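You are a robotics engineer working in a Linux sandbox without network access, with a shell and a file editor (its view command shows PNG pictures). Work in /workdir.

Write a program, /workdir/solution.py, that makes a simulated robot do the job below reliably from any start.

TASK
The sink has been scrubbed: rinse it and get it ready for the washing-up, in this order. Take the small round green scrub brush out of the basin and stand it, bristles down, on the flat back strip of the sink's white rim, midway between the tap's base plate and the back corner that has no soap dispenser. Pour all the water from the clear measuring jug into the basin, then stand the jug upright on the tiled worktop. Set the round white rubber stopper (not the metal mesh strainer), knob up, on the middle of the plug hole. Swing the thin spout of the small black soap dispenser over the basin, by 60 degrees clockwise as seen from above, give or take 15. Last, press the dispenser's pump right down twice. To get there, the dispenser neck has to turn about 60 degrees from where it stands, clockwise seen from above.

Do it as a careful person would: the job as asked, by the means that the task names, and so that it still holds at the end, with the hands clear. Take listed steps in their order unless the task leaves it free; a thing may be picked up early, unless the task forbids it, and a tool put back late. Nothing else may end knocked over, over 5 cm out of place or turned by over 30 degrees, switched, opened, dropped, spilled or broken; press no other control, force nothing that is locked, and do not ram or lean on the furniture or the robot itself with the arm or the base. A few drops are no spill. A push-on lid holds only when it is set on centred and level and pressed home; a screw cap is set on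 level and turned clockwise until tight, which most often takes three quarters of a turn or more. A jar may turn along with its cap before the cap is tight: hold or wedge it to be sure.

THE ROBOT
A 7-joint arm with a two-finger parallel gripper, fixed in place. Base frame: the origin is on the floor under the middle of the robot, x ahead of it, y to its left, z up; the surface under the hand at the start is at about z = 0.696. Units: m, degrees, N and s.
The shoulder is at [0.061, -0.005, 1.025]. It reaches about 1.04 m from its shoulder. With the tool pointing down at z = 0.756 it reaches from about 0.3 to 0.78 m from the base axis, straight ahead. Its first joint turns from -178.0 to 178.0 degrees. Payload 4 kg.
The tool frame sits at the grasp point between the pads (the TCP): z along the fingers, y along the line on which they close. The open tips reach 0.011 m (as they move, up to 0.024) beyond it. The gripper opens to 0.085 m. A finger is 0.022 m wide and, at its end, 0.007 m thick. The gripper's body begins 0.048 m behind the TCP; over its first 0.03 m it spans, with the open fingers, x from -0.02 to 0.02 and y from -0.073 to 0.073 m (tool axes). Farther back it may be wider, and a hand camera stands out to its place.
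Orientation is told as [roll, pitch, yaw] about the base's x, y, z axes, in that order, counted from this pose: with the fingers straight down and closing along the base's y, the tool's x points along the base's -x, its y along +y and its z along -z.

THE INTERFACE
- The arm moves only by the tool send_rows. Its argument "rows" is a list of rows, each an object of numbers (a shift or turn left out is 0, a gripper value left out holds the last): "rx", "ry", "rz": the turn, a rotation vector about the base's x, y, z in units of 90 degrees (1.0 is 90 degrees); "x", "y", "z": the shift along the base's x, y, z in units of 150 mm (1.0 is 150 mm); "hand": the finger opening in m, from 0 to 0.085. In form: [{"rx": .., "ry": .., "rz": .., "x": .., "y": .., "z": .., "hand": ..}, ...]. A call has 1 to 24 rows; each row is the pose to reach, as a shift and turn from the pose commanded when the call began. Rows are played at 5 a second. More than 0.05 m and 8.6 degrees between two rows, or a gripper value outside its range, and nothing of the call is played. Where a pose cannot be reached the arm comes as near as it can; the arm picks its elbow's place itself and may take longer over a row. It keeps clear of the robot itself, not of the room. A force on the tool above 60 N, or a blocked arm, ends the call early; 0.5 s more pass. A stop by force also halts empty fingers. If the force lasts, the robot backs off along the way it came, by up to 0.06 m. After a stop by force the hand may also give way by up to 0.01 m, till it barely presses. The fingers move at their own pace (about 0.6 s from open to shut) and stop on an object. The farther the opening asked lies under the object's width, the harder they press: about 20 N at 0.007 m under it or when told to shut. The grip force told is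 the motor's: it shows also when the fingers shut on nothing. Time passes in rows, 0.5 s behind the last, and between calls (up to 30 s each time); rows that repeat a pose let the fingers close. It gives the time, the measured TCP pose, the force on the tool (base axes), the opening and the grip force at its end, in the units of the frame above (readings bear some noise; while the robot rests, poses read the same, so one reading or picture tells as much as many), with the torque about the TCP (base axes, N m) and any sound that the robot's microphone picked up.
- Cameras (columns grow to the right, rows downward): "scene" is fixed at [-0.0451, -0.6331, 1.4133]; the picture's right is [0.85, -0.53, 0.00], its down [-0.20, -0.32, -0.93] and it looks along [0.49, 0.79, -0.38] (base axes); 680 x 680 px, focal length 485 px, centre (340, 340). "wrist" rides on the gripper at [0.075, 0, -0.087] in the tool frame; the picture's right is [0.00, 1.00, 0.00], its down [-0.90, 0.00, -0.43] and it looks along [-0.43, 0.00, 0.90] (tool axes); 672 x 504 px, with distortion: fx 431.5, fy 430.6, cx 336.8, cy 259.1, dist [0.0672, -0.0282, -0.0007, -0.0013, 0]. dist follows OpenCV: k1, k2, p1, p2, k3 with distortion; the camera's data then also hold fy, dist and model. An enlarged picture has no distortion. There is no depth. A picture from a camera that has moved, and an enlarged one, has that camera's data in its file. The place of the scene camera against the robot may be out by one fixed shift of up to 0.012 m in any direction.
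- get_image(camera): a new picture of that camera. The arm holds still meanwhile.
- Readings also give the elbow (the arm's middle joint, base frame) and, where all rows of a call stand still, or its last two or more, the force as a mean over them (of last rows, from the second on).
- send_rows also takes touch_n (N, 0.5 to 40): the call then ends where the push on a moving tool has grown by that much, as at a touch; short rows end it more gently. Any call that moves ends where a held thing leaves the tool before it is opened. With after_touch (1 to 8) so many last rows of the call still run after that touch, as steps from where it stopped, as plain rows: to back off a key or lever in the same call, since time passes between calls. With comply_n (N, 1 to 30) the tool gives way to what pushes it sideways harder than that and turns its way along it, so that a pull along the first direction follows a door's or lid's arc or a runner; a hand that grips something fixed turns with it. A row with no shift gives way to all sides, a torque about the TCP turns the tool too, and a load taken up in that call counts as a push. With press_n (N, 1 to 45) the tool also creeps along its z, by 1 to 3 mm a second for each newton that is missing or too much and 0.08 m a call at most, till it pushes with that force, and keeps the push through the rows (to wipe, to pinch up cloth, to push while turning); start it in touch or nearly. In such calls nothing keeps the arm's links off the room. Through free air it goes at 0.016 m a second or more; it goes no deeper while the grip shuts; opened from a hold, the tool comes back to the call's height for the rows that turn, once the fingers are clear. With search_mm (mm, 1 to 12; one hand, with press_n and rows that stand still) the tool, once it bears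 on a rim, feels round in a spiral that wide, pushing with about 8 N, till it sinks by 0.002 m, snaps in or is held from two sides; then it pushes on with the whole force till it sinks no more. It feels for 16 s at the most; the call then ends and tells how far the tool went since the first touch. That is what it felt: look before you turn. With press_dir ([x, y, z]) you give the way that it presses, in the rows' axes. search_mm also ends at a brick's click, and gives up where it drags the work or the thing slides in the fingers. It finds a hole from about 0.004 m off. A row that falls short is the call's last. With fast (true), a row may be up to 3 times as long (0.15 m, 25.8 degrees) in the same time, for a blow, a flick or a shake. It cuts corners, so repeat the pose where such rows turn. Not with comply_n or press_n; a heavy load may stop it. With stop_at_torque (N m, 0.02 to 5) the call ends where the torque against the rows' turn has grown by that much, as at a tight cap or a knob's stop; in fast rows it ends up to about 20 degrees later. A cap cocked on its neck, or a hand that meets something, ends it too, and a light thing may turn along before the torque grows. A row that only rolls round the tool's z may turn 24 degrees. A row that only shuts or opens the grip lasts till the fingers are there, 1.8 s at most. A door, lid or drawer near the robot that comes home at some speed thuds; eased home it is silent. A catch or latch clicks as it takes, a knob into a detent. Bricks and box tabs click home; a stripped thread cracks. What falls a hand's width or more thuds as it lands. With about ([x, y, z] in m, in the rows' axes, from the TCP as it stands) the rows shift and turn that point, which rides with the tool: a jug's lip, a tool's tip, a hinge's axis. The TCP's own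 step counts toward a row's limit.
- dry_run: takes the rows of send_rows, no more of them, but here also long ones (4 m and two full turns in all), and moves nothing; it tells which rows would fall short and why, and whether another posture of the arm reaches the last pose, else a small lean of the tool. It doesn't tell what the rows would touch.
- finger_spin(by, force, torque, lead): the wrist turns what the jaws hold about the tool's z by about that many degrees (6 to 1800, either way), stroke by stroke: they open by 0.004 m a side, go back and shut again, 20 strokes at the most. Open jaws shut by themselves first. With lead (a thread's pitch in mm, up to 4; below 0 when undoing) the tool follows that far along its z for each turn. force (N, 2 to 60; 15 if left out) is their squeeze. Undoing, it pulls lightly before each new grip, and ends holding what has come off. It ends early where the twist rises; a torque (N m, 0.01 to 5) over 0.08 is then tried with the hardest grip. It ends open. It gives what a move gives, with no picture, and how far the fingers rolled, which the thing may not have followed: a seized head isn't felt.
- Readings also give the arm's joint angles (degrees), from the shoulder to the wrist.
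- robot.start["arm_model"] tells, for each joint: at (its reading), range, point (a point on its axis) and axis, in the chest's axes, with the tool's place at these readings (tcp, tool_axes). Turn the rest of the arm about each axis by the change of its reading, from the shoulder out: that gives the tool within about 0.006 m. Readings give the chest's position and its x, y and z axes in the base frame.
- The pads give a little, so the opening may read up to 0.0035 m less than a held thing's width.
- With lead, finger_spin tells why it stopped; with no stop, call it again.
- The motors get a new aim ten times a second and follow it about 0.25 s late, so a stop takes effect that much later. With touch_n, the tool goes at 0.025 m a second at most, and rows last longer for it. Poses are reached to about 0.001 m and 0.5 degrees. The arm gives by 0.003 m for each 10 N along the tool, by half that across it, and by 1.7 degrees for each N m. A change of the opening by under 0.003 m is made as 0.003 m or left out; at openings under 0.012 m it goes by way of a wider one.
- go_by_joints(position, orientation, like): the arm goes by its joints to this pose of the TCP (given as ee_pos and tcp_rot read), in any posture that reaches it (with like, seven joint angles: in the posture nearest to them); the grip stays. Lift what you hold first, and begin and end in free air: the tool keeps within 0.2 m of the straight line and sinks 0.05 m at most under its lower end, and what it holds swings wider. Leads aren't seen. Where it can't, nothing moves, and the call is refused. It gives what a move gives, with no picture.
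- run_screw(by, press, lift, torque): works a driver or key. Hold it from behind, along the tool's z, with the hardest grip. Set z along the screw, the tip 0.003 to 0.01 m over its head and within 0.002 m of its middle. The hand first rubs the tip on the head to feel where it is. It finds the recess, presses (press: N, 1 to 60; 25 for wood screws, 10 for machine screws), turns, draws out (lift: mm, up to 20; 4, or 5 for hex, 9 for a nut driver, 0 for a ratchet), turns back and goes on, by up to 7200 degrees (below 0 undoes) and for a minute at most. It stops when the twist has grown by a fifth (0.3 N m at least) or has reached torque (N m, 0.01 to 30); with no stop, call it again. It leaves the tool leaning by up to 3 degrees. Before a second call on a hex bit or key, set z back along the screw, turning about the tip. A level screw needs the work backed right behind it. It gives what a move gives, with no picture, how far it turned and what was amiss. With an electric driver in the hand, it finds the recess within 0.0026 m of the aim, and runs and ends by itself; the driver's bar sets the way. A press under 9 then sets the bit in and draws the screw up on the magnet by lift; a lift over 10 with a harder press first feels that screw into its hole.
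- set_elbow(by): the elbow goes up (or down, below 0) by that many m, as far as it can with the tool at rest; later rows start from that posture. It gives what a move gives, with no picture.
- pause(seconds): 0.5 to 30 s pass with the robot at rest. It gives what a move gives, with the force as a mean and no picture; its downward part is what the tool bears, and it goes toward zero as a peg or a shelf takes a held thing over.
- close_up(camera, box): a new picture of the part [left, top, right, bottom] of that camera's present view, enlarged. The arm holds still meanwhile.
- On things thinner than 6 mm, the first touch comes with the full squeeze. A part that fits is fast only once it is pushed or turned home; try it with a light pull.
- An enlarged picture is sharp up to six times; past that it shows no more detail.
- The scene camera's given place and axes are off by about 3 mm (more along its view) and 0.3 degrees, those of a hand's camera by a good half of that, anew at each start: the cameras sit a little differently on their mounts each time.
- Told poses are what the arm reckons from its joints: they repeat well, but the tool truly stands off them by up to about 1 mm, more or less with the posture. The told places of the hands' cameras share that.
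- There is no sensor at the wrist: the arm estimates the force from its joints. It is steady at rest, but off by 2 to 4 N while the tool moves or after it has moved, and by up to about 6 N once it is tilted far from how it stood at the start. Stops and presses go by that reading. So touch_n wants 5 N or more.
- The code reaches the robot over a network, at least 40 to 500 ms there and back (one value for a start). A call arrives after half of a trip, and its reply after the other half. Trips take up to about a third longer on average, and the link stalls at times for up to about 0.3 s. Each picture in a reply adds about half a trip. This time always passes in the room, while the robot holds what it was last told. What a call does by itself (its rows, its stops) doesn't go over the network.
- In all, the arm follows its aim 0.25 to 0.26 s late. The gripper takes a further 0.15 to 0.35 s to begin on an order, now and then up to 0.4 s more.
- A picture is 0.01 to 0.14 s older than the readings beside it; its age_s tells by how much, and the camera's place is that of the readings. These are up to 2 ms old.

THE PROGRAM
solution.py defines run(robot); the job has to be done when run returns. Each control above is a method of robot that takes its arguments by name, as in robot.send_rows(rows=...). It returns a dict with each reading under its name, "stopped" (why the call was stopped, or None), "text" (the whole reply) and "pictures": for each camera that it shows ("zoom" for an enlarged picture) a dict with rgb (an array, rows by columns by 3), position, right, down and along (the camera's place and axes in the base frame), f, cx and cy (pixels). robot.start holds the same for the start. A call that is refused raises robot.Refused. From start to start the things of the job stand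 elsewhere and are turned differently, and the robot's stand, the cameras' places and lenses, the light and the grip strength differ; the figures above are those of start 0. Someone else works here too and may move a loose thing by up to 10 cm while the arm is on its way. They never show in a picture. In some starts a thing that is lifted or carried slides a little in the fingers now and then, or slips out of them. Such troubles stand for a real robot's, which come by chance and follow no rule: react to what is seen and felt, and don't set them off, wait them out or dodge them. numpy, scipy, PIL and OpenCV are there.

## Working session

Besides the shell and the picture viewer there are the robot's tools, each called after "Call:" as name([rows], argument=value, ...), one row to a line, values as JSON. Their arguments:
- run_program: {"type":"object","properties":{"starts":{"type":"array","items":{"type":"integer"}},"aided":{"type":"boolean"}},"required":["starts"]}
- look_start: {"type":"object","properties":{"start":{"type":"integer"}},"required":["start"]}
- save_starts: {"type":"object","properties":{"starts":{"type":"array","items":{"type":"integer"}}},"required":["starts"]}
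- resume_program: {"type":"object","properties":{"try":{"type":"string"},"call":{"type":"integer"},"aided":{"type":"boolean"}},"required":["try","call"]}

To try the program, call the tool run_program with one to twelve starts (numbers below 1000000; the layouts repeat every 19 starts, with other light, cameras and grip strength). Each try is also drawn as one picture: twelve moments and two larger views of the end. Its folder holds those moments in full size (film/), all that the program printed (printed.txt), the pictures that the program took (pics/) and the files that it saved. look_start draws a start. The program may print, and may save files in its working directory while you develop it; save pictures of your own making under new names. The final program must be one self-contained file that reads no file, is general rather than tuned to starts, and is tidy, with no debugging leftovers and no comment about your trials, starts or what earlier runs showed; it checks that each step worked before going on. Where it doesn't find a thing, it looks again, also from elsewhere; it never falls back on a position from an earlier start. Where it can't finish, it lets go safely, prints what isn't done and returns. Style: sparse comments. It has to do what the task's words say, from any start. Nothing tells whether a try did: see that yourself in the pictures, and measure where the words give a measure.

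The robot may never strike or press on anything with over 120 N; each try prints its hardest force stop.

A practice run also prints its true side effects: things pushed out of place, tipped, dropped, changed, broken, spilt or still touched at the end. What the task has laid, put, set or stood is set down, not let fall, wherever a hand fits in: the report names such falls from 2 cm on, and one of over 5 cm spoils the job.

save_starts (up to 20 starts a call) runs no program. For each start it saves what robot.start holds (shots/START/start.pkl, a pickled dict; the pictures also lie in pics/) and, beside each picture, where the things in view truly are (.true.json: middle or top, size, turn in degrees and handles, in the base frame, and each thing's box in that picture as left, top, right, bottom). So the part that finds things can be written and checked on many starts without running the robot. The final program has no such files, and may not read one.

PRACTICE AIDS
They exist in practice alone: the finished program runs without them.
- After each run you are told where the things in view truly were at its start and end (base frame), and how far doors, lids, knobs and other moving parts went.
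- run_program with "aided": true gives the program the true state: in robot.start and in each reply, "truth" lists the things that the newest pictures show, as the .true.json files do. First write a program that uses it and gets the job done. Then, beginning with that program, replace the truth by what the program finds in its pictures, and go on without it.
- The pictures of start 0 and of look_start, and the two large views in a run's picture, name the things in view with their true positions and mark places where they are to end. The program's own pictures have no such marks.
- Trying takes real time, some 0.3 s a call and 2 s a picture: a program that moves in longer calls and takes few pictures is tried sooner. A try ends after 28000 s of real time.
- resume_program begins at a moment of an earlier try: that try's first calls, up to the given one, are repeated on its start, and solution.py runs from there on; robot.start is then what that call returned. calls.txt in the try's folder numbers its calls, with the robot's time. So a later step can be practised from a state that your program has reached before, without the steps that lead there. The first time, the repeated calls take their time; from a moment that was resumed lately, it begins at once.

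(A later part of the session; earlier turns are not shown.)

Call:
run_program(starts=[41,42,49], aided=true)

```text
start 41: the program ran to its end; ended at 297 s after 154 calls; force stops 0; side effects: none; picture: runs/012_start41/film.png
truly, at the start (base frame, m): palm scrub brush middle [0.64, -0.16, 0.723], turned 22.0 degrees; sink ledge top [0.782, 0.225, 0.915], turned -90.0 degrees; measuring jug middle [0.242, 0.51, 0.975], turned 41.0 degrees; white sink middle [0.605, -0.001, 0.673], turned -90.0 degrees; rubber sink stopper middle [0.59, 0.41, 0.917], turned -90.0 degrees; plug hole top [0.533, -0.019, 0.696], turned -90.0 degrees; dispenser neck middle [0.77, -0.207, 0.942], turned to 60.0 degrees (shut 0.0, open 60.0); soap pump middle [0.766, -0.209, 0.961], slid to -0.0 (shut 0.0, open 0.013); tap spout middle [0.66, 0.0, 1.256], turned to 0.0 degrees (shut 0.0, open 55.0); tap lever middle [0.775, -0.074, 1.05], turned to 0.0 degrees (shut 0.0, open 28.0); temperature knob middle [0.769, -0.064, 1.018], turned to -0.0 degrees (shut 0.0, open 80.0)
truly, at the end (base frame, m): palm scrub brush middle [0.779, 0.229, 0.942], turned 77.0 degrees; sink ledge top [0.782, 0.225, 0.915], turned -90.0 degrees; measuring jug middle [0.246, 0.512, 0.975], turned 42.0 degrees; white sink middle [0.605, -0.001, 0.673], turned -90.0 degrees; rubber sink stopper middle [0.533, -0.019, 0.71], turned -107.0 degrees; plug hole top [0.533, -0.019, 0.696], turned -90.0 degrees; dispenser neck middle [0.77, -0.207, 0.942], turned to -2.4 degrees (shut 0.0, open 60.0); soap pump middle [0.766, -0.205, 0.961], slid to -0.0 (shut 0.0, open 0.013); tap spout middle [0.66, 0.0, 1.256], turned to 0.0 degrees (shut 0.0, open 55.0); tap lever middle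 [0.775, -0.074, 1.05], turned to 0.0 degrees (shut 0.0, open 28.0); temperature knob middle [0.769, -0.064, 1.018], turned to -0.0 degrees (shut 0.0, open 80.0)
truly, parts that move: dispenser neck turns from 0 (shut) to 60 (open) degrees: 60 at the start, -2.4 to 60 on the way, -2.4 at the end; soap pump slides from 0 (shut) to 13 (open) mm: -0 at the start, -0 to 13 on the way, -0 at the end; tap spout turns from 0 (shut) to 55 (open) degrees: 0 at the start, 0 to 0 on the way, 0 at the end; tap lever turns from 0 (shut) to 28 (open) degrees: 0 at the start, 0 to 0 on the way, 0 at the end; temperature knob turns from 0 (shut) to 80 (open) degrees: -0 at the start, -0 to -0 on the way, -0 at the end; cream cleanser flip lid turns from 0 (shut) to 150 (open) degrees: -0 at the start, -0 to -0 on the way, -0 at the end; spray bottle trigger turns from 0 (shut) to 20 (open) degrees: -0 at the start, -0 to -0 on the way, -0 at the end; top drawer slides from 0 (shut) to 640 (open) mm: 0 at the start, 0 to 0 on the way, 0 at the end
All steps are done.

start 42: the program ran to its end; ended at 388 s after 166 calls; force stops 0; side effects: none; picture: runs/012_start42/film.png
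truly, at the start (base frame, m): palm scrub brush middle [0.705, -0.111, 0.723], turned 76.0 degrees; sink ledge top [0.832, 0.225, 0.915], turned -90.0 degrees; measuring jug middle [0.298, 0.577, 0.975], turned 11.0 degrees; white sink middle [0.655, -0.001, 0.673], turned -90.0 degrees; rubber sink stopper middle [0.64, 0.41, 0.917], turned -90.0 degrees; plug hole top [0.583, -0.019, 0.696], turned -90.0 degrees; dispenser neck middle [0.82, -0.207, 0.942], turned to 60.0 degrees (shut 0.0, open 60.0); soap pump middle [0.816, -0.209, 0.961], slid to -0.0 (shut 0.0, open 0.013); tap spout middle [0.71, 0.0, 1.256], turned to 0.0 degrees (shut 0.0, open 55.0)
truly, at the end (base frame, m): palm scrub brush middle [0.83, 0.228, 0.942], turned 124.0 degrees; sink ledge top [0.832, 0.225, 0.915], turned -90.0 degrees; measuring jug middle [0.296, 0.489, 0.975], turned -97.0 degrees; white sink middle [0.655, -0.001, 0.673], turned -90.0 degrees; rubber sink stopper middle [0.584, -0.019, 0.71], turned -160.0 degrees; plug hole top [0.583, -0.019, 0.696], turned -90.0 degrees; dispenser neck middle [0.82, -0.207, 0.942], turned to -2.3 degrees (shut 0.0, open 60.0); soap pump middle [0.816, -0.205, 0.961], slid to -0.0 (shut 0.0, open 0.013); tap spout middle [0.71, 0.0, 1.256], turned to 0.0 degrees (shut 0.0, open 55.0); tap lever middle [0.825, -0.074, 1.05], turned to 0.0 degrees (shut 0.0, open 28.0); temperature knob middle [0.819, -0.064, 1.018], turned to -0.0 degrees (shut 0.0, open 80.0)
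truly, parts that move: dispenser neck turns from 0 (shut) to 60 (open) degrees: 60 at the start, -2.3 to 60 on the way, -2.3 at the end; soap pump slides from 0 (shut) to 13 (open) mm: -0 at the start, -0 to 13 on the way, -0 at the end; tap spout turns from 0 (shut) to 55 (open) degrees: 0 at the start, 0 to 0 on the way, 0 at the end; tap lever turns from 0 (shut) to 28 (open) degrees: 0 at the start, 0 to 0 on the way, 0 at the end; temperature knob turns from 0 (shut) to 80 (open) degrees: -0 at the start, -0 to -0 on the way, -0 at the end; cream cleanser flip lid turns from 0 (shut) to 150 (open) degrees: -0 at the start, -0 to -0 on the way, -0 at the end; top drawer slides from 0 (shut) to 640 (open) mm: 0 at the start, 0 to 0 on the way, 0 at the end
All steps are done.

start 49: the program ran to its end; ended at 334 s after 163 calls; force stops 0; side effects: none; picture: runs/012_start49/film.png
truly, at the start (base frame, m): palm scrub brush middle [0.31, -0.604, 0.723], turned -1.0 degrees; sink ledge top [0.677, -0.429, 0.915], turned -135.0 degrees; measuring jug middle [0.526, 0.146, 0.975], turned -8.0 degrees; white sink middle [0.392, -0.464, 0.673], turned -135.0 degrees; rubber sink stopper middle [0.672, -0.163, 0.917], turned -135.0 degrees; plug hole top [0.328, -0.426, 0.696], turned -135.0 degrees; dispenser neck middle [0.363, -0.726, 0.942], turned to 60.0 degrees (shut 0.0, open 60.0); soap pump middle [0.359, -0.725, 0.961], slid to -0.0 (shut 0.0, open 0.013); tap spout middle [0.432, -0.502, 1.256], turned to 0.0 degrees (shut 0.0, open 55.0)
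truly, at the end (base frame, m): palm scrub brush middle [0.679, -0.426, 0.942], turned 41.0 degrees; sink ledge top [0.677, -0.429, 0.915], turned -135.0 degrees; measuring jug middle [0.531, 0.145, 0.975], turned -9.0 degrees; white sink middle [0.392, -0.464, 0.673], turned -135.0 degrees; rubber sink stopper middle [0.329, -0.426, 0.71], turned 148.0 degrees; plug hole top [0.328, -0.426, 0.696], turned -135.0 degrees; dispenser neck middle [0.363, -0.726, 0.942], turned to -3.5 degrees (shut 0.0, open 60.0); soap pump middle [0.362, -0.722, 0.961], slid to -0.0 (shut 0.0, open 0.013); tap spout middle [0.432, -0.502, 1.256], turned to 0.0 degrees (shut 0.0, open 55.0); tap lever middle [0.461, -0.635, 1.05], turned to 0.0 degrees (shut 0.0, open 28.0)
truly, parts that move: dispenser neck turns from 0 (shut) to 60 (open) degrees: 60 at the start, -3.5 to 60 on the way, -3.5 at the end; soap pump slides from 0 (shut) to 13 (open) mm: -0 at the start, -0 to 13 on the way, -0 at the end; tap spout turns from 0 (shut) to 55 (open) degrees: 0 at the start, 0 to 0 on the way, 0 at the end; tap lever turns from 0 (shut) to 28 (open) degrees: 0 at the start, 0 to 0 on the way, 0 at the end; temperature knob turns from 0 (shut) to 80 (open) degrees: -0 at the start, -0 to -0 on the way, -0 at the end; cream cleanser flip lid turns from 0 (shut) to 150 (open) degrees: -0 at the start, -0 to -0 on the way, -0 at the end; top drawer slides from 0 (shut) to 640 (open) mm: 0 at the start, 0 to 0 on the way, 0 at the end
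All steps are done.
```

```bash
cd /workdir && ls runs && cat build.sh && wc -l dev/*.py | tail -40
```

```text
002_start12
003_start12
004_start10
005_start11
006_start11
007_start0
007_start11
008_start20
008_start21
008_start22
008_start23
008_start24
008_start25
009_start26
009_start27
009_start28
009_start29
009_start31
009_start32
009_start33
009_start34
009_start35
009_start36
009_start37
010_start28
010_start31
010_start33
010_start39
010_start40
012_start41
012_start42
012_start49
#!/bin/bash
cd /workdir/dev
REST="b_plan.py c_move.py d1_view.py d2_sink.py d3_things.py d4_jug.py d5_pump.py e_jug.py f_task.py"
case $1 in
dev) cat a_base.py dbg.py $REST dbg_end.py > ../solution.py;;
final) cat a_base.py $REST | grep -v '# DEV$' | python3 -c "import sys,re; sys.stdout.write(re.sub(r'\n{4,}','\n\n\n',sys.stdin.read()))" > ../solution.py;;
esac
cd ..; python3 -m py_compile solution.py; python3 -m pyflakes solution.py 2>/dev/null; wc -l solution.py
    15 dev/e1.py
    33 dev/e2.py
    25 dev/e3.py
    32 dev/e4.py
   120 dev/e_jug.py
   460 dev/f_task.py
    14 dev/kin0.py
    58 dev/lib0.py
    32 dev/m1.py
    13 dev/m2.py
    16 dev/m3.py
    18 dev/m4.py
    12 dev/mont.py
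   351 dev/old_task.py
   347 dev/old_task2.py
    12 dev/shots.py
    21 dev/summ.py
     6 dev/t1.py
    18 dev/t2.py
    30 dev/t3.py
    30 dev/t4.py
    13 dev/t5.py
    15 dev/t6.py
    14 dev/t7.py
    20 dev/t8.py
    12 dev/v0.py
     9 dev/v1.py
    18 dev/v10.py
     9 dev/v11.py
     6 dev/v2.py
    23 dev/v3.py
    20 dev/v4.py
    19 dev/v5.py
    22 dev/v6.py
    22 dev/v7.py
    22 dev/v8.py
    26 dev/v9.py
    28 dev/vlib.py
     8 dev/x.py
  2914 total
```

```bash
cd /workdir && cat dev/f_task.py
```

```text
# ---------------------------------------------------------------- ways with brush, stopper and dispenser

Round = namedtuple("Round", "name spot grip_height opening squeeze width leans tolerance haunts")

BASIN_SPOTS = ((0.07, -0.1, FLOOR_Z), (0.0, 0.14, FLOOR_Z), (-0.06, -0.1, FLOOR_Z))
WORKTOP_SPOTS = ((0.05, 0.43, TOP_Z), (-0.15, 0.42, TOP_Z), (0.18, 0.3, TOP_Z))
BRUSH = Round('brush', spot_brush, 0.027, 0.085, 0.04, (0.05, 0.07), (25, 15, 35, 45), 0.012,
              BASIN_SPOTS + WORKTOP_SPOTS[::-1])
STOPPER = Round('stopper', spot_stopper, 0.03, 0.06, 0.01, (0.017, 0.03), (5, 14, 24, 36), 0.006,
                WORKTOP_SPOTS + BASIN_SPOTS)
FINGER_END = 0.024


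def passage(a, b, x):
    """Places to pass between a and b where one of them lies down in the basin."""
    if (a[2] < RIM_Z) == (b[2] < RIM_Z):
        return []
    shaft = x, np.clip((a if a[2] > b[2] else b)[1], -0.15, 0.19)
    return [at_height(shaft, a[2]), at_height(shaft, b[2])]


def backed(pose, by):
    return shifted(pose, -by * pose[1][:, 2])


def transfer_way(thing, place, goal, option):
    """Tool poses: stand-off, grip, the carry, set-down, stand-off."""
    lean, first, last, flip, x = option
    grip, down = place + thing.grip_height * Z, goal + thing.grip_height * Z
    up = grip + (0.05 if place[2] == TOP_Z else 0.035) * Z
    carry = np.array([up, *passage(up, down + 0.035 * Z, x), down + 0.035 * Z])
    run = np.r_[0, np.cumsum(np.linalg.norm(np.diff(carry[:, :2], axis=0), axis=1) + 1e-6)]
    axes = [hand_axes(first + (last - first) * share, lean, flip) for share in run / run[-1]]
    grip, down = (grip, axes[0]), (down, axes[-1])
    return [backed(grip, 0.085), grip, *zip(carry, axes), down, backed(down, 0.085)]


def transfer_options(planner, thing, place, goal):
    """Options for transfer_way, and their costs."""
    ahead = [bearing(end - planner.shoulder) for end in (place, goal)]
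    options = [(lean, ahead[0] + first, ahead[1] + last, flip, x) for lean in thing.leans
               for first in (0, -25, 25, -55, 55) for last in (0, -22, 22) for flip in (False, True)
               for x in (0.08, -0.03)]
    return options, [abs(lean - thing.leans[0]) / 35 + 0.3 * flip for lean, _, _, flip, _ in options]


def spout_way(pump, angle, goal, toward, lean, flip):
    """Poses of the shut fingers: down beside the spout, round with it to the goal, and away."""
    axes, askew = hand_axes(toward, lean, flip), np.radians(toward - goal)
    touching = 0.003 + 0.008 * abs(np.cos(askew)) + 0.011 * abs(np.sin(askew)) / np.cos(np.radians(lean))

    def beside(spout, off):
        place = at_height(pump, SPOUT_Z) + SPOUT_REACH * heading(spout) + np.sign(angle - goal) * off * heading(spout + 90)
        return backed((place, axes), FINGER_END - 0.012)

    arc = [beside(angle, 0.03), *(beside(spout, touching) for spout in np.linspace(angle, goal, 9)),
           beside(goal, touching + 0.01)]
    return [shifted(arc[0], 0.055 * Z), *arc, shifted(arc[-1], 0.055 * Z)]


def pump_touch(pump, toward, lean, flip):
    """The pose in which the shut fingers just touch the pump's top."""
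    axes = hand_axes(toward, lean, flip)
    edge = FINGER_END * axes[:, 2] - min(lean / 15, 1) * 0.009 * hand_axes(toward, lean)[:, 0]
    return at_height(pump, PUMP_TOP) - edge, axes


# ---------------------------------------------------------------- the job

class Job:
    def __init__(self, robot):
        self.robot, self.planner = robot, Planner(robot.start)
        self.hand = Hand(robot, self.planner)
        self.things = self.planner.room.things
        position, axes = self.hand.pose
        self.camera = (robot.start['pictures']['wrist']['position'] - position) @ axes
        self.trail, self.first_gap = [], 0.0
        self.hole = self.pump = self.spout_goal = None

    # -- going and looking

    def go(self, ways, costs, **options):
        """Travels to the beginning of the best way and returns that way's index, or None."""
        for _ in range(4):
            choice = self.planner.choose(ways, self.hand.posture, costs, **options)
            log('choice', choice and (int(choice.index), np.degrees(choice.posture).round(), float(round(choice.cost, 2)), float(round(choice.clearance, 3)), round(choice.slack)))  # DEV
            if choice is None:
                break
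            if self.hand.travel(choice.posture):
                return choice.index
        return None

    def snap(self):
        reply = self.robot.get_image(camera='wrist')
        keep(reply, 'wrist', self.planner.sink)  # DEV
        return View(reply['pictures']['wrist'], self.planner.sink, finger_corners(self.hand.pose, self.hand.gap))

    def look(self, target, distance, slant=15, toward=None):
        """A wrist picture of a place, seen as nearly as may be from that distance, slant and heading."""
        target = np.asarray(target, float)
        if toward is None:
            toward = bearing(target - self.planner.shoulder)
        ways, costs = [], []
        for far, more, aside in product((0.0, -0.05, 0.05, -0.1), (0, 12, 24), (0, -25, 25)):
            axes = hand_axes(toward + aside, slant + more)
            eye = target - (distance + far) * axes[:, 2]
            sight = np.linspace(eye, target - 0.12 * axes[:, 2], 12)
            hidden = max(0.0, 1 - self.planner.room.distance(sight, self.things).min() / 0.05)
            for roll in (0, -45, 45, -135, 135, 180):
                rolled = axes @ turn(Z, roll) @ turn(Y, 18)
                ways.append([(eye - rolled @ self.camera, rolled)])
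                costs.append(abs(far) * 10 + more / 20 + abs(aside) / 60 + 4 * hidden)
        self.go(ways, costs, extra=Arm.TIPS, least=(0.025, 8.0))
        return self.snap()

    # -- holding

    def take_hold(self, grip, squeeze, width):
        """Goes on to the grip pose and shuts the fingers on something of about that width."""
        hand = self.hand
        if hand.move(grip, touch_n=8) and np.linalg.norm(hand.pose[0] - grip[0]) > 0.004:
            raise Slipped
        hand.grip(squeeze)
        if not width[0] < hand.gap < width[1]:
            raise Slipped
        self.trail, self.first_gap = [grip], hand.gap

    @property
    def slide(self):
        """How far a tapering thing has slid down, going by how far the fingers have shut since."""
        lost = self.first_gap - self.hand.gap
        return min(14 * lost, 0.035) if lost > 0.0009 else 0.0

    def move_held(self, poses, **options):
        stopped = self.hand.move(*poses, **options)
        if self.hand.gap < 0.4 * self.first_gap or 'left the tool' in (stopped or ''):
            self.trail = []
            raise Slipped
        return stopped

    def carry(self, poses, **options):
        if self.move_held([shifted(pose, self.slide * Z) for pose in poses], **options):
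            self.trail += poses[:np.argmin([np.linalg.norm(pose[0] - self.hand.pose[0]) for pose in poses])]
            raise Unfinished('the arm was stopped on its way')
        self.trail += poses

    def set_down(self, pose):
        """Lowers what is held until it bears; a touch above the expected height has to show twice."""
        for _ in range(8):
            before = self.hand.pose[0][2]
            if not self.move_held([shifted(pose, -0.015 * Z)], step=0.0025, touch_n=6):
                break
            height = self.hand.pose[0][2]
            log('touch', height - pose[0][2])  # DEV
            if height < pose[0][2] + 0.004 or before - height < 0.0025:
                break
        self.trail = []

    def put_back(self):
        """Takes what is held back along the way it came and sets it down."""
        self.move_held([shifted(pose, self.slide * Z) for pose in self.trail[:0:-1]], step=0.03, turn_step=6.5)
        self.set_down(self.trail[0])

    def let_go(self):
        """Ends with an empty hand, clear of things."""
        with suppress(Slipped, self.robot.Refused):
            if self.trail:
                self.put_back()
        with suppress(self.robot.Refused):
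            self.hand.grip(0.085)
            self.hand.move(backed(self.hand.target, 0.08), touch_n=10)

    # -- the sink

    def place_sink(self):
        """Finds the sink roughly, from the first pictures or from others taken nearer the robot."""
        hand, pictures = self.hand, list(self.robot.start['pictures'].values())
        position, axes = hand.pose
        for swing in (0, 20, -20, None):
            self.planner.sink, fit = spot_sink([View(picture, Frame()) for picture in pictures])
            log('sink', self.planner.sink.origin, self.planner.sink.yaw, fit)  # DEV
            if fit > 0.6:
                return
            self.planner.sink = Frame()
            if swing is not None:
                hand.move(turned((position * (0.85, 0.85, 1) + 0.04 * Z, axes), turn(Z, swing), self.planner.shoulder), touch_n=10)
                pictures[:1] = [self.robot.get_image(camera='scene')['pictures']['scene']]
                pictures.append(self.snap().picture)
        raise Unfinished('the sink was not found')

    def survey(self):
        self.place_sink()
        self.things.update(jug=((-0.27, 0.6), 0.22, JUG_RIM_Z), pump=(PUMP - (0.03, 0.0), 0.07, PUMP_TOP + 0.01))
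        for slant in (20, 32, 10):
            change, fit = fit_sink([self.look((0.08, -0.13, 0.88), 0.45, slant, -15),
                                    self.look((0.08, 0.2, 0.88), 0.45, slant, 20)])
            log('sink change', change, fit)  # DEV
            if fit > 0.45:
                self.planner.sink = self.planner.sink.moved(*change)
                self.hole = spot_plug_hole(self.look(FLOOR_Z * Z, 0.33, slant - 8))
                if self.hole is not None:
                    return
        raise Unfinished("the sink's rim and plug hole were not made out")

    # -- brush and stopper

    def search(self, thing, first=()):
        for distance, slant in ((0.36, 14), (0.42, 26)):
            for haunt in (*first, *thing.haunts):
                place = thing.spot(self.look(haunt, distance, slant))
                if place is not None:
                    return place
        raise Unfinished(f'the {thing.name} was not found right side up')

    def bring(self, thing, goal, first=()):
        """Moves a thing to its goal until it is seen there."""
        self.things.pop(thing.name, None)
        place = None
        for _ in range(10):
            if place is None:
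                place = self.search(thing, first)
            if np.linalg.norm(place - goal) < thing.tolerance:
                self.things[thing.name] = (goal, 0.033, goal[2] + 0.055)
                return
            first = (place, goal)
            place = self.transfer(thing, place, goal)
        raise Unfinished(f'the {thing.name} did not get to its place')

    def transfer(self, thing, place, goal):
        """One attempt to move a thing to its goal; returns where it is seen afterwards, or None."""
        hand = self.hand
        options, costs = transfer_options(self.planner, thing, place, goal)
        index = self.go([through(transfer_way(thing, place, goal, option), 0.04, 8) for option in options], costs)
        if index is None:
            raise Unfinished(f'the {thing.name} cannot be reached')
        hand.grip(thing.opening)
        for back in (0.085, 0.04):
            standoff, grip = transfer_way(thing, place, goal, options[index])[:2]
            hand.move(backed(grip, back), touch_n=8)
            before, place = place, thing.spot(self.snap())
            if place is None or np.linalg.norm(place - before) > 0.015:
                hand.move(standoff, opening=0.085)
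                return place
        _, grip, lifted, *way, down, away = transfer_way(thing, place, goal, options[index])
        try:
            hand.move(backed(grip, 0.04), touch_n=8)
            self.take_hold(grip, thing.squeeze, thing.width)
            self.carry([lifted], step=0.012)
            self.snap()  # DEV
            self.carry(way, step=0.025)
            self.set_down(down)
        except Slipped:
            log('SLIPPED')  # DEV
            away = backed(hand.target, 0.085)
        hand.grip(thing.opening)
        hand.move(away, touch_n=12)
        hand.grip(0.085)
        return thing.spot(self.snap())

    def stand_brush(self):
        self.bring(BRUSH, LEDGE)

    def set_stopper(self):
        self.bring(STOPPER, self.hole)

    # -- jug

    def find_jug(self, first=()):
        """The standing jug, seen from near, and the depth of its water."""
        for haunt in (*first, (-0.27, 0.6), (-0.24, 0.44), (-0.25, 0.75), (-0.1, 0.6)):
            jug = spot_jug(self.look(at_height(haunt, 1.0), 0.42, 12))
            for aside in (-30, 30) if jug else ():
                view = self.look(at_height(jug.centre, 1.02), 0.3, 15, bearing(jug.centre - self.planner.shoulder) + aside)
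                seen = spot_jug(view)
                if seen and apart(seen.centre, jug.centre) < 0.006 and abs(wrap(seen.yaw - jug.yaw)) < 4:
                    self.things['jug'] = (seen.centre, 0.105, JUG_RIM_Z)
                    return seen, water_depth(view, seen)
                jug = seen or jug
        raise Unfinished('the jug was not found upright')

    def handle_jug(self, jug, posture, hold, action):
        """Grips the jug if it still stands as seen, runs the action and lets go; returns the action's result."""
        hand, opening = self.hand, 0.05 if hold.side else 0.085
        *approach, grip = jug_approach(self.planner, jug_grip(jug, hold))
        if not hand.travel(posture):
            return None
        for poses in (approach[:1], approach[1:]):
            if hand.move(*poses, touch_n=8) or not still_there(self.snap(), jug):
                hand.move(approach[0])
                return None
        hand.grip(opening)
        try:
            self.take_hold(grip, 0.0, (0.002, 0.02) if hold.side else (0.044, 0.056))
            result = action(jug, grip)
        except Slipped:
            log('SLIPPED')  # DEV
            self.snap()  # DEV
            result = None
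        hand.grip(opening)
        hand.move(*jug_approach(self.planner, hand.target)[-2::-1])
        hand.grip(0.085)
        return result

    def shift(self, swing, jug, grip):
        way = jug_carry(jug, grip, HANDY_PLACE, swing)
        low = [shifted(pose, (0.03 - JUG_LIFT) * Z) for pose in way]
        self.carry(low[:1], step=0.008)
        self.carry(low[1:], step=0.02, turn_step=5)
        self.set_down(shifted(way[-1], -JUG_LIFT * Z))
        self.things['jug'] = (HANDY_PLACE, 0.105, JUG_RIM_Z)

    def pour(self, fussy, jug, grip):
        """Empties the jug and puts it back; if fussy, it gives up a grip in which the jug slides at once."""
        costs, pours, ways = fitting_pours(self.planner, jug, grip)
        choice = self.planner.choose([[grip] + way for way in ways], self.hand.posture, costs,
                                     ignore=('jug',), from_here=True)
        log('pour', choice and (pours[choice.index], choice.clearance, choice.slack))  # DEV
        if choice is None:
            self.trail = []
            return False
        way, tip = pouring(jug, grip, pours[choice.index])
        self.carry(way[:1], step=0.01)
        self.snap()  # DEV
        if fussy and self.slide:
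            log('NOTE regrip', self.slide)  # DEV
            self.put_back()
            return False
        self.carry(way[1:], step=0.026, turn_step=6)
        self.snap()  # DEV
        self.carry(tip[1:4], turn_step=3.6)
        self.carry(tip[4:9], turn_step=1.51)
        self.carry(tip[9:], turn_step=2.2)
        self.hand.rest(3)
        self.snap()  # DEV
        self.put_back()
        return True

    def rinse(self):
        hand, planner = self.hand, self.planner
        poured, known = False, ()
        for attempt in range(12):
            jug, depth = self.find_jug(known)
            empty, home = poured and depth < 0.015, well_on_worktop(jug)
            if empty and home:
                return
            known = (jug.centre,)
            plan = plan_pour(planner, jug, hand.posture) if home else None
            log('pour plan', jug, plan and (plan[0].cost, plan[1]))  # DEV
            if plan:
                poured = self.handle_jug(jug, plan[0].posture, plan[1], partial(self.pour, attempt < 6)) or poured
                continue
            plan = plan_shift(planner, jug, hand.posture)
            log('shift', plan and (plan[0].cost, *plan[1:]))  # DEV
            if plan is None:
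                raise Unfinished('the jug cannot be reached')
            self.handle_jug(jug, plan[0].posture, plan[1], partial(self.shift, plan[2]))
            known = ()
        raise Unfinished('the jug could not be emptied and stood on the worktop')

    # -- soap dispenser

    def find_spout(self):
        target = at_height(PUMP - (0.025, 0.0), 0.965)
        for distance, toward in ((0.24, -10), (0.28, -35), (0.32, 10)):
            seen = spot_pump([self.look(target, distance, 8, toward - 5), self.look(target, distance, 30, toward + 5)])
            if seen:
                self.pump, angle = seen
                return angle
        raise Unfinished('the soap dispenser was not found')

    def swing_spout(self):
        angle = self.find_spout()
        if self.spout_goal is None:
            self.spout_goal = angle - 60
        for _ in range(5):
            log('spout off', angle - self.spout_goal)  # DEV
            if abs(angle - self.spout_goal) < 8:
                return
            self.push_spout(angle)
            angle = self.find_spout()
        raise Unfinished('the spout does not stand at its angle')

    def push_spout(self, angle):
        hand = self.hand
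        options = list(product((-30, -15, 0, 15), (15, 25, 35, 45), (False, True)))
        ways = [spout_way(self.pump, angle, self.spout_goal, *option) for option in options]
        index = self.go([through(way) for way in ways], [lean / 40 + abs(toward + 20) / 60 for toward, lean, _ in options],
                        ignore=('pump',))
        if index is None:
            raise Unfinished('the spout cannot be reached')
        log('spout way', options[index])  # DEV
        above, beside, *arc, off, away = ways[index]
        hand.grip(0.0)
        if hand.move(beside, touch_n=8) or hand.move(*arc, step=0.004, touch_n=12):
            hand.move(shifted(hand.target, 0.055 * Z))
        else:
            hand.move(off, away)
        hand.grip(0.085)

    def press_once(self, touch):
        """Presses the pump; true if it sank by its stroke and more push took it no farther."""
        hand, depths, forces = self.hand, [], []
        hand.move(shifted(touch, 0.008 * Z))
        for depth in (0.028, 0.036):
            hand.move(shifted(touch, -depth * Z), step=0.005)
            depths.append(touch[0][2] - hand.pose[0][2])
            forces.append(hand.force[2])
            log('pressed', depths[-1], hand.force)  # DEV
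            if depths[-1] > 0.021:
                break
        hand.move(shifted(touch, 0.008 * Z), step=0.006)
        hand.rest(1)
        return 0.009 < depths[-1] < 0.021 and depths[-1] - depths[0] < 0.002 and forces[-1] > forces[0] + 3

    def press_pump(self):
        options, presses = list(product((-40, -25, -10, 5), (0, 10, 20, 30, 40), (False, True))), 0
        for _ in range(3):
            touches = [pump_touch(self.pump, *option) for option in options]
            index = self.go([through([shifted(touch, 0.05 * Z), shifted(touch, -0.025 * Z)]) for touch in touches],
                            [lean / 30 for _, lean, _ in options], ignore=('pump',))
            if index is None:
                break
            log('press way', options[index])  # DEV
            self.hand.grip(0.0)
            while presses < 2 and self.press_once(touches[index]):
                presses += 1
            self.hand.move(shifted(touches[index], 0.05 * Z))
            self.hand.grip(0.085)
            if presses == 2:
                return
            self.find_spout()
        raise Unfinished(f'the pump went right down {presses} times only')

    # -- the end

    def check_over(self):
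        """Makes sure that all is still as it was left, and draws the hand away."""
        self.swing_spout()
        self.bring(BRUSH, LEDGE, [LEDGE])
        self.bring(STOPPER, self.hole, [self.hole])
        self.look((0.0, 0.05, 0.8), 0.55, 25)


def run(robot):
    job = Job(robot)
    steps = [(job.survey, 'finding the sink'), (job.stand_brush, 'standing the brush on the rim'),
             (job.rinse, 'emptying the jug'), (job.set_stopper, 'setting the stopper'),
             (job.swing_spout, 'swinging the spout'), (job.press_pump, 'pressing the pump twice'),
             (job.check_over, 'the last check')]
    for i, (step, _) in enumerate(steps):
        begin(step.__name__)  # DEV
        try:
            step()
        except (Unfinished, robot.Refused) as reason:
            job.let_go()
            print(f'Stopped: {reason}. Not done: {", ".join(name for _, name in steps[i:])}.')
            return
    print('All steps are done.')
```

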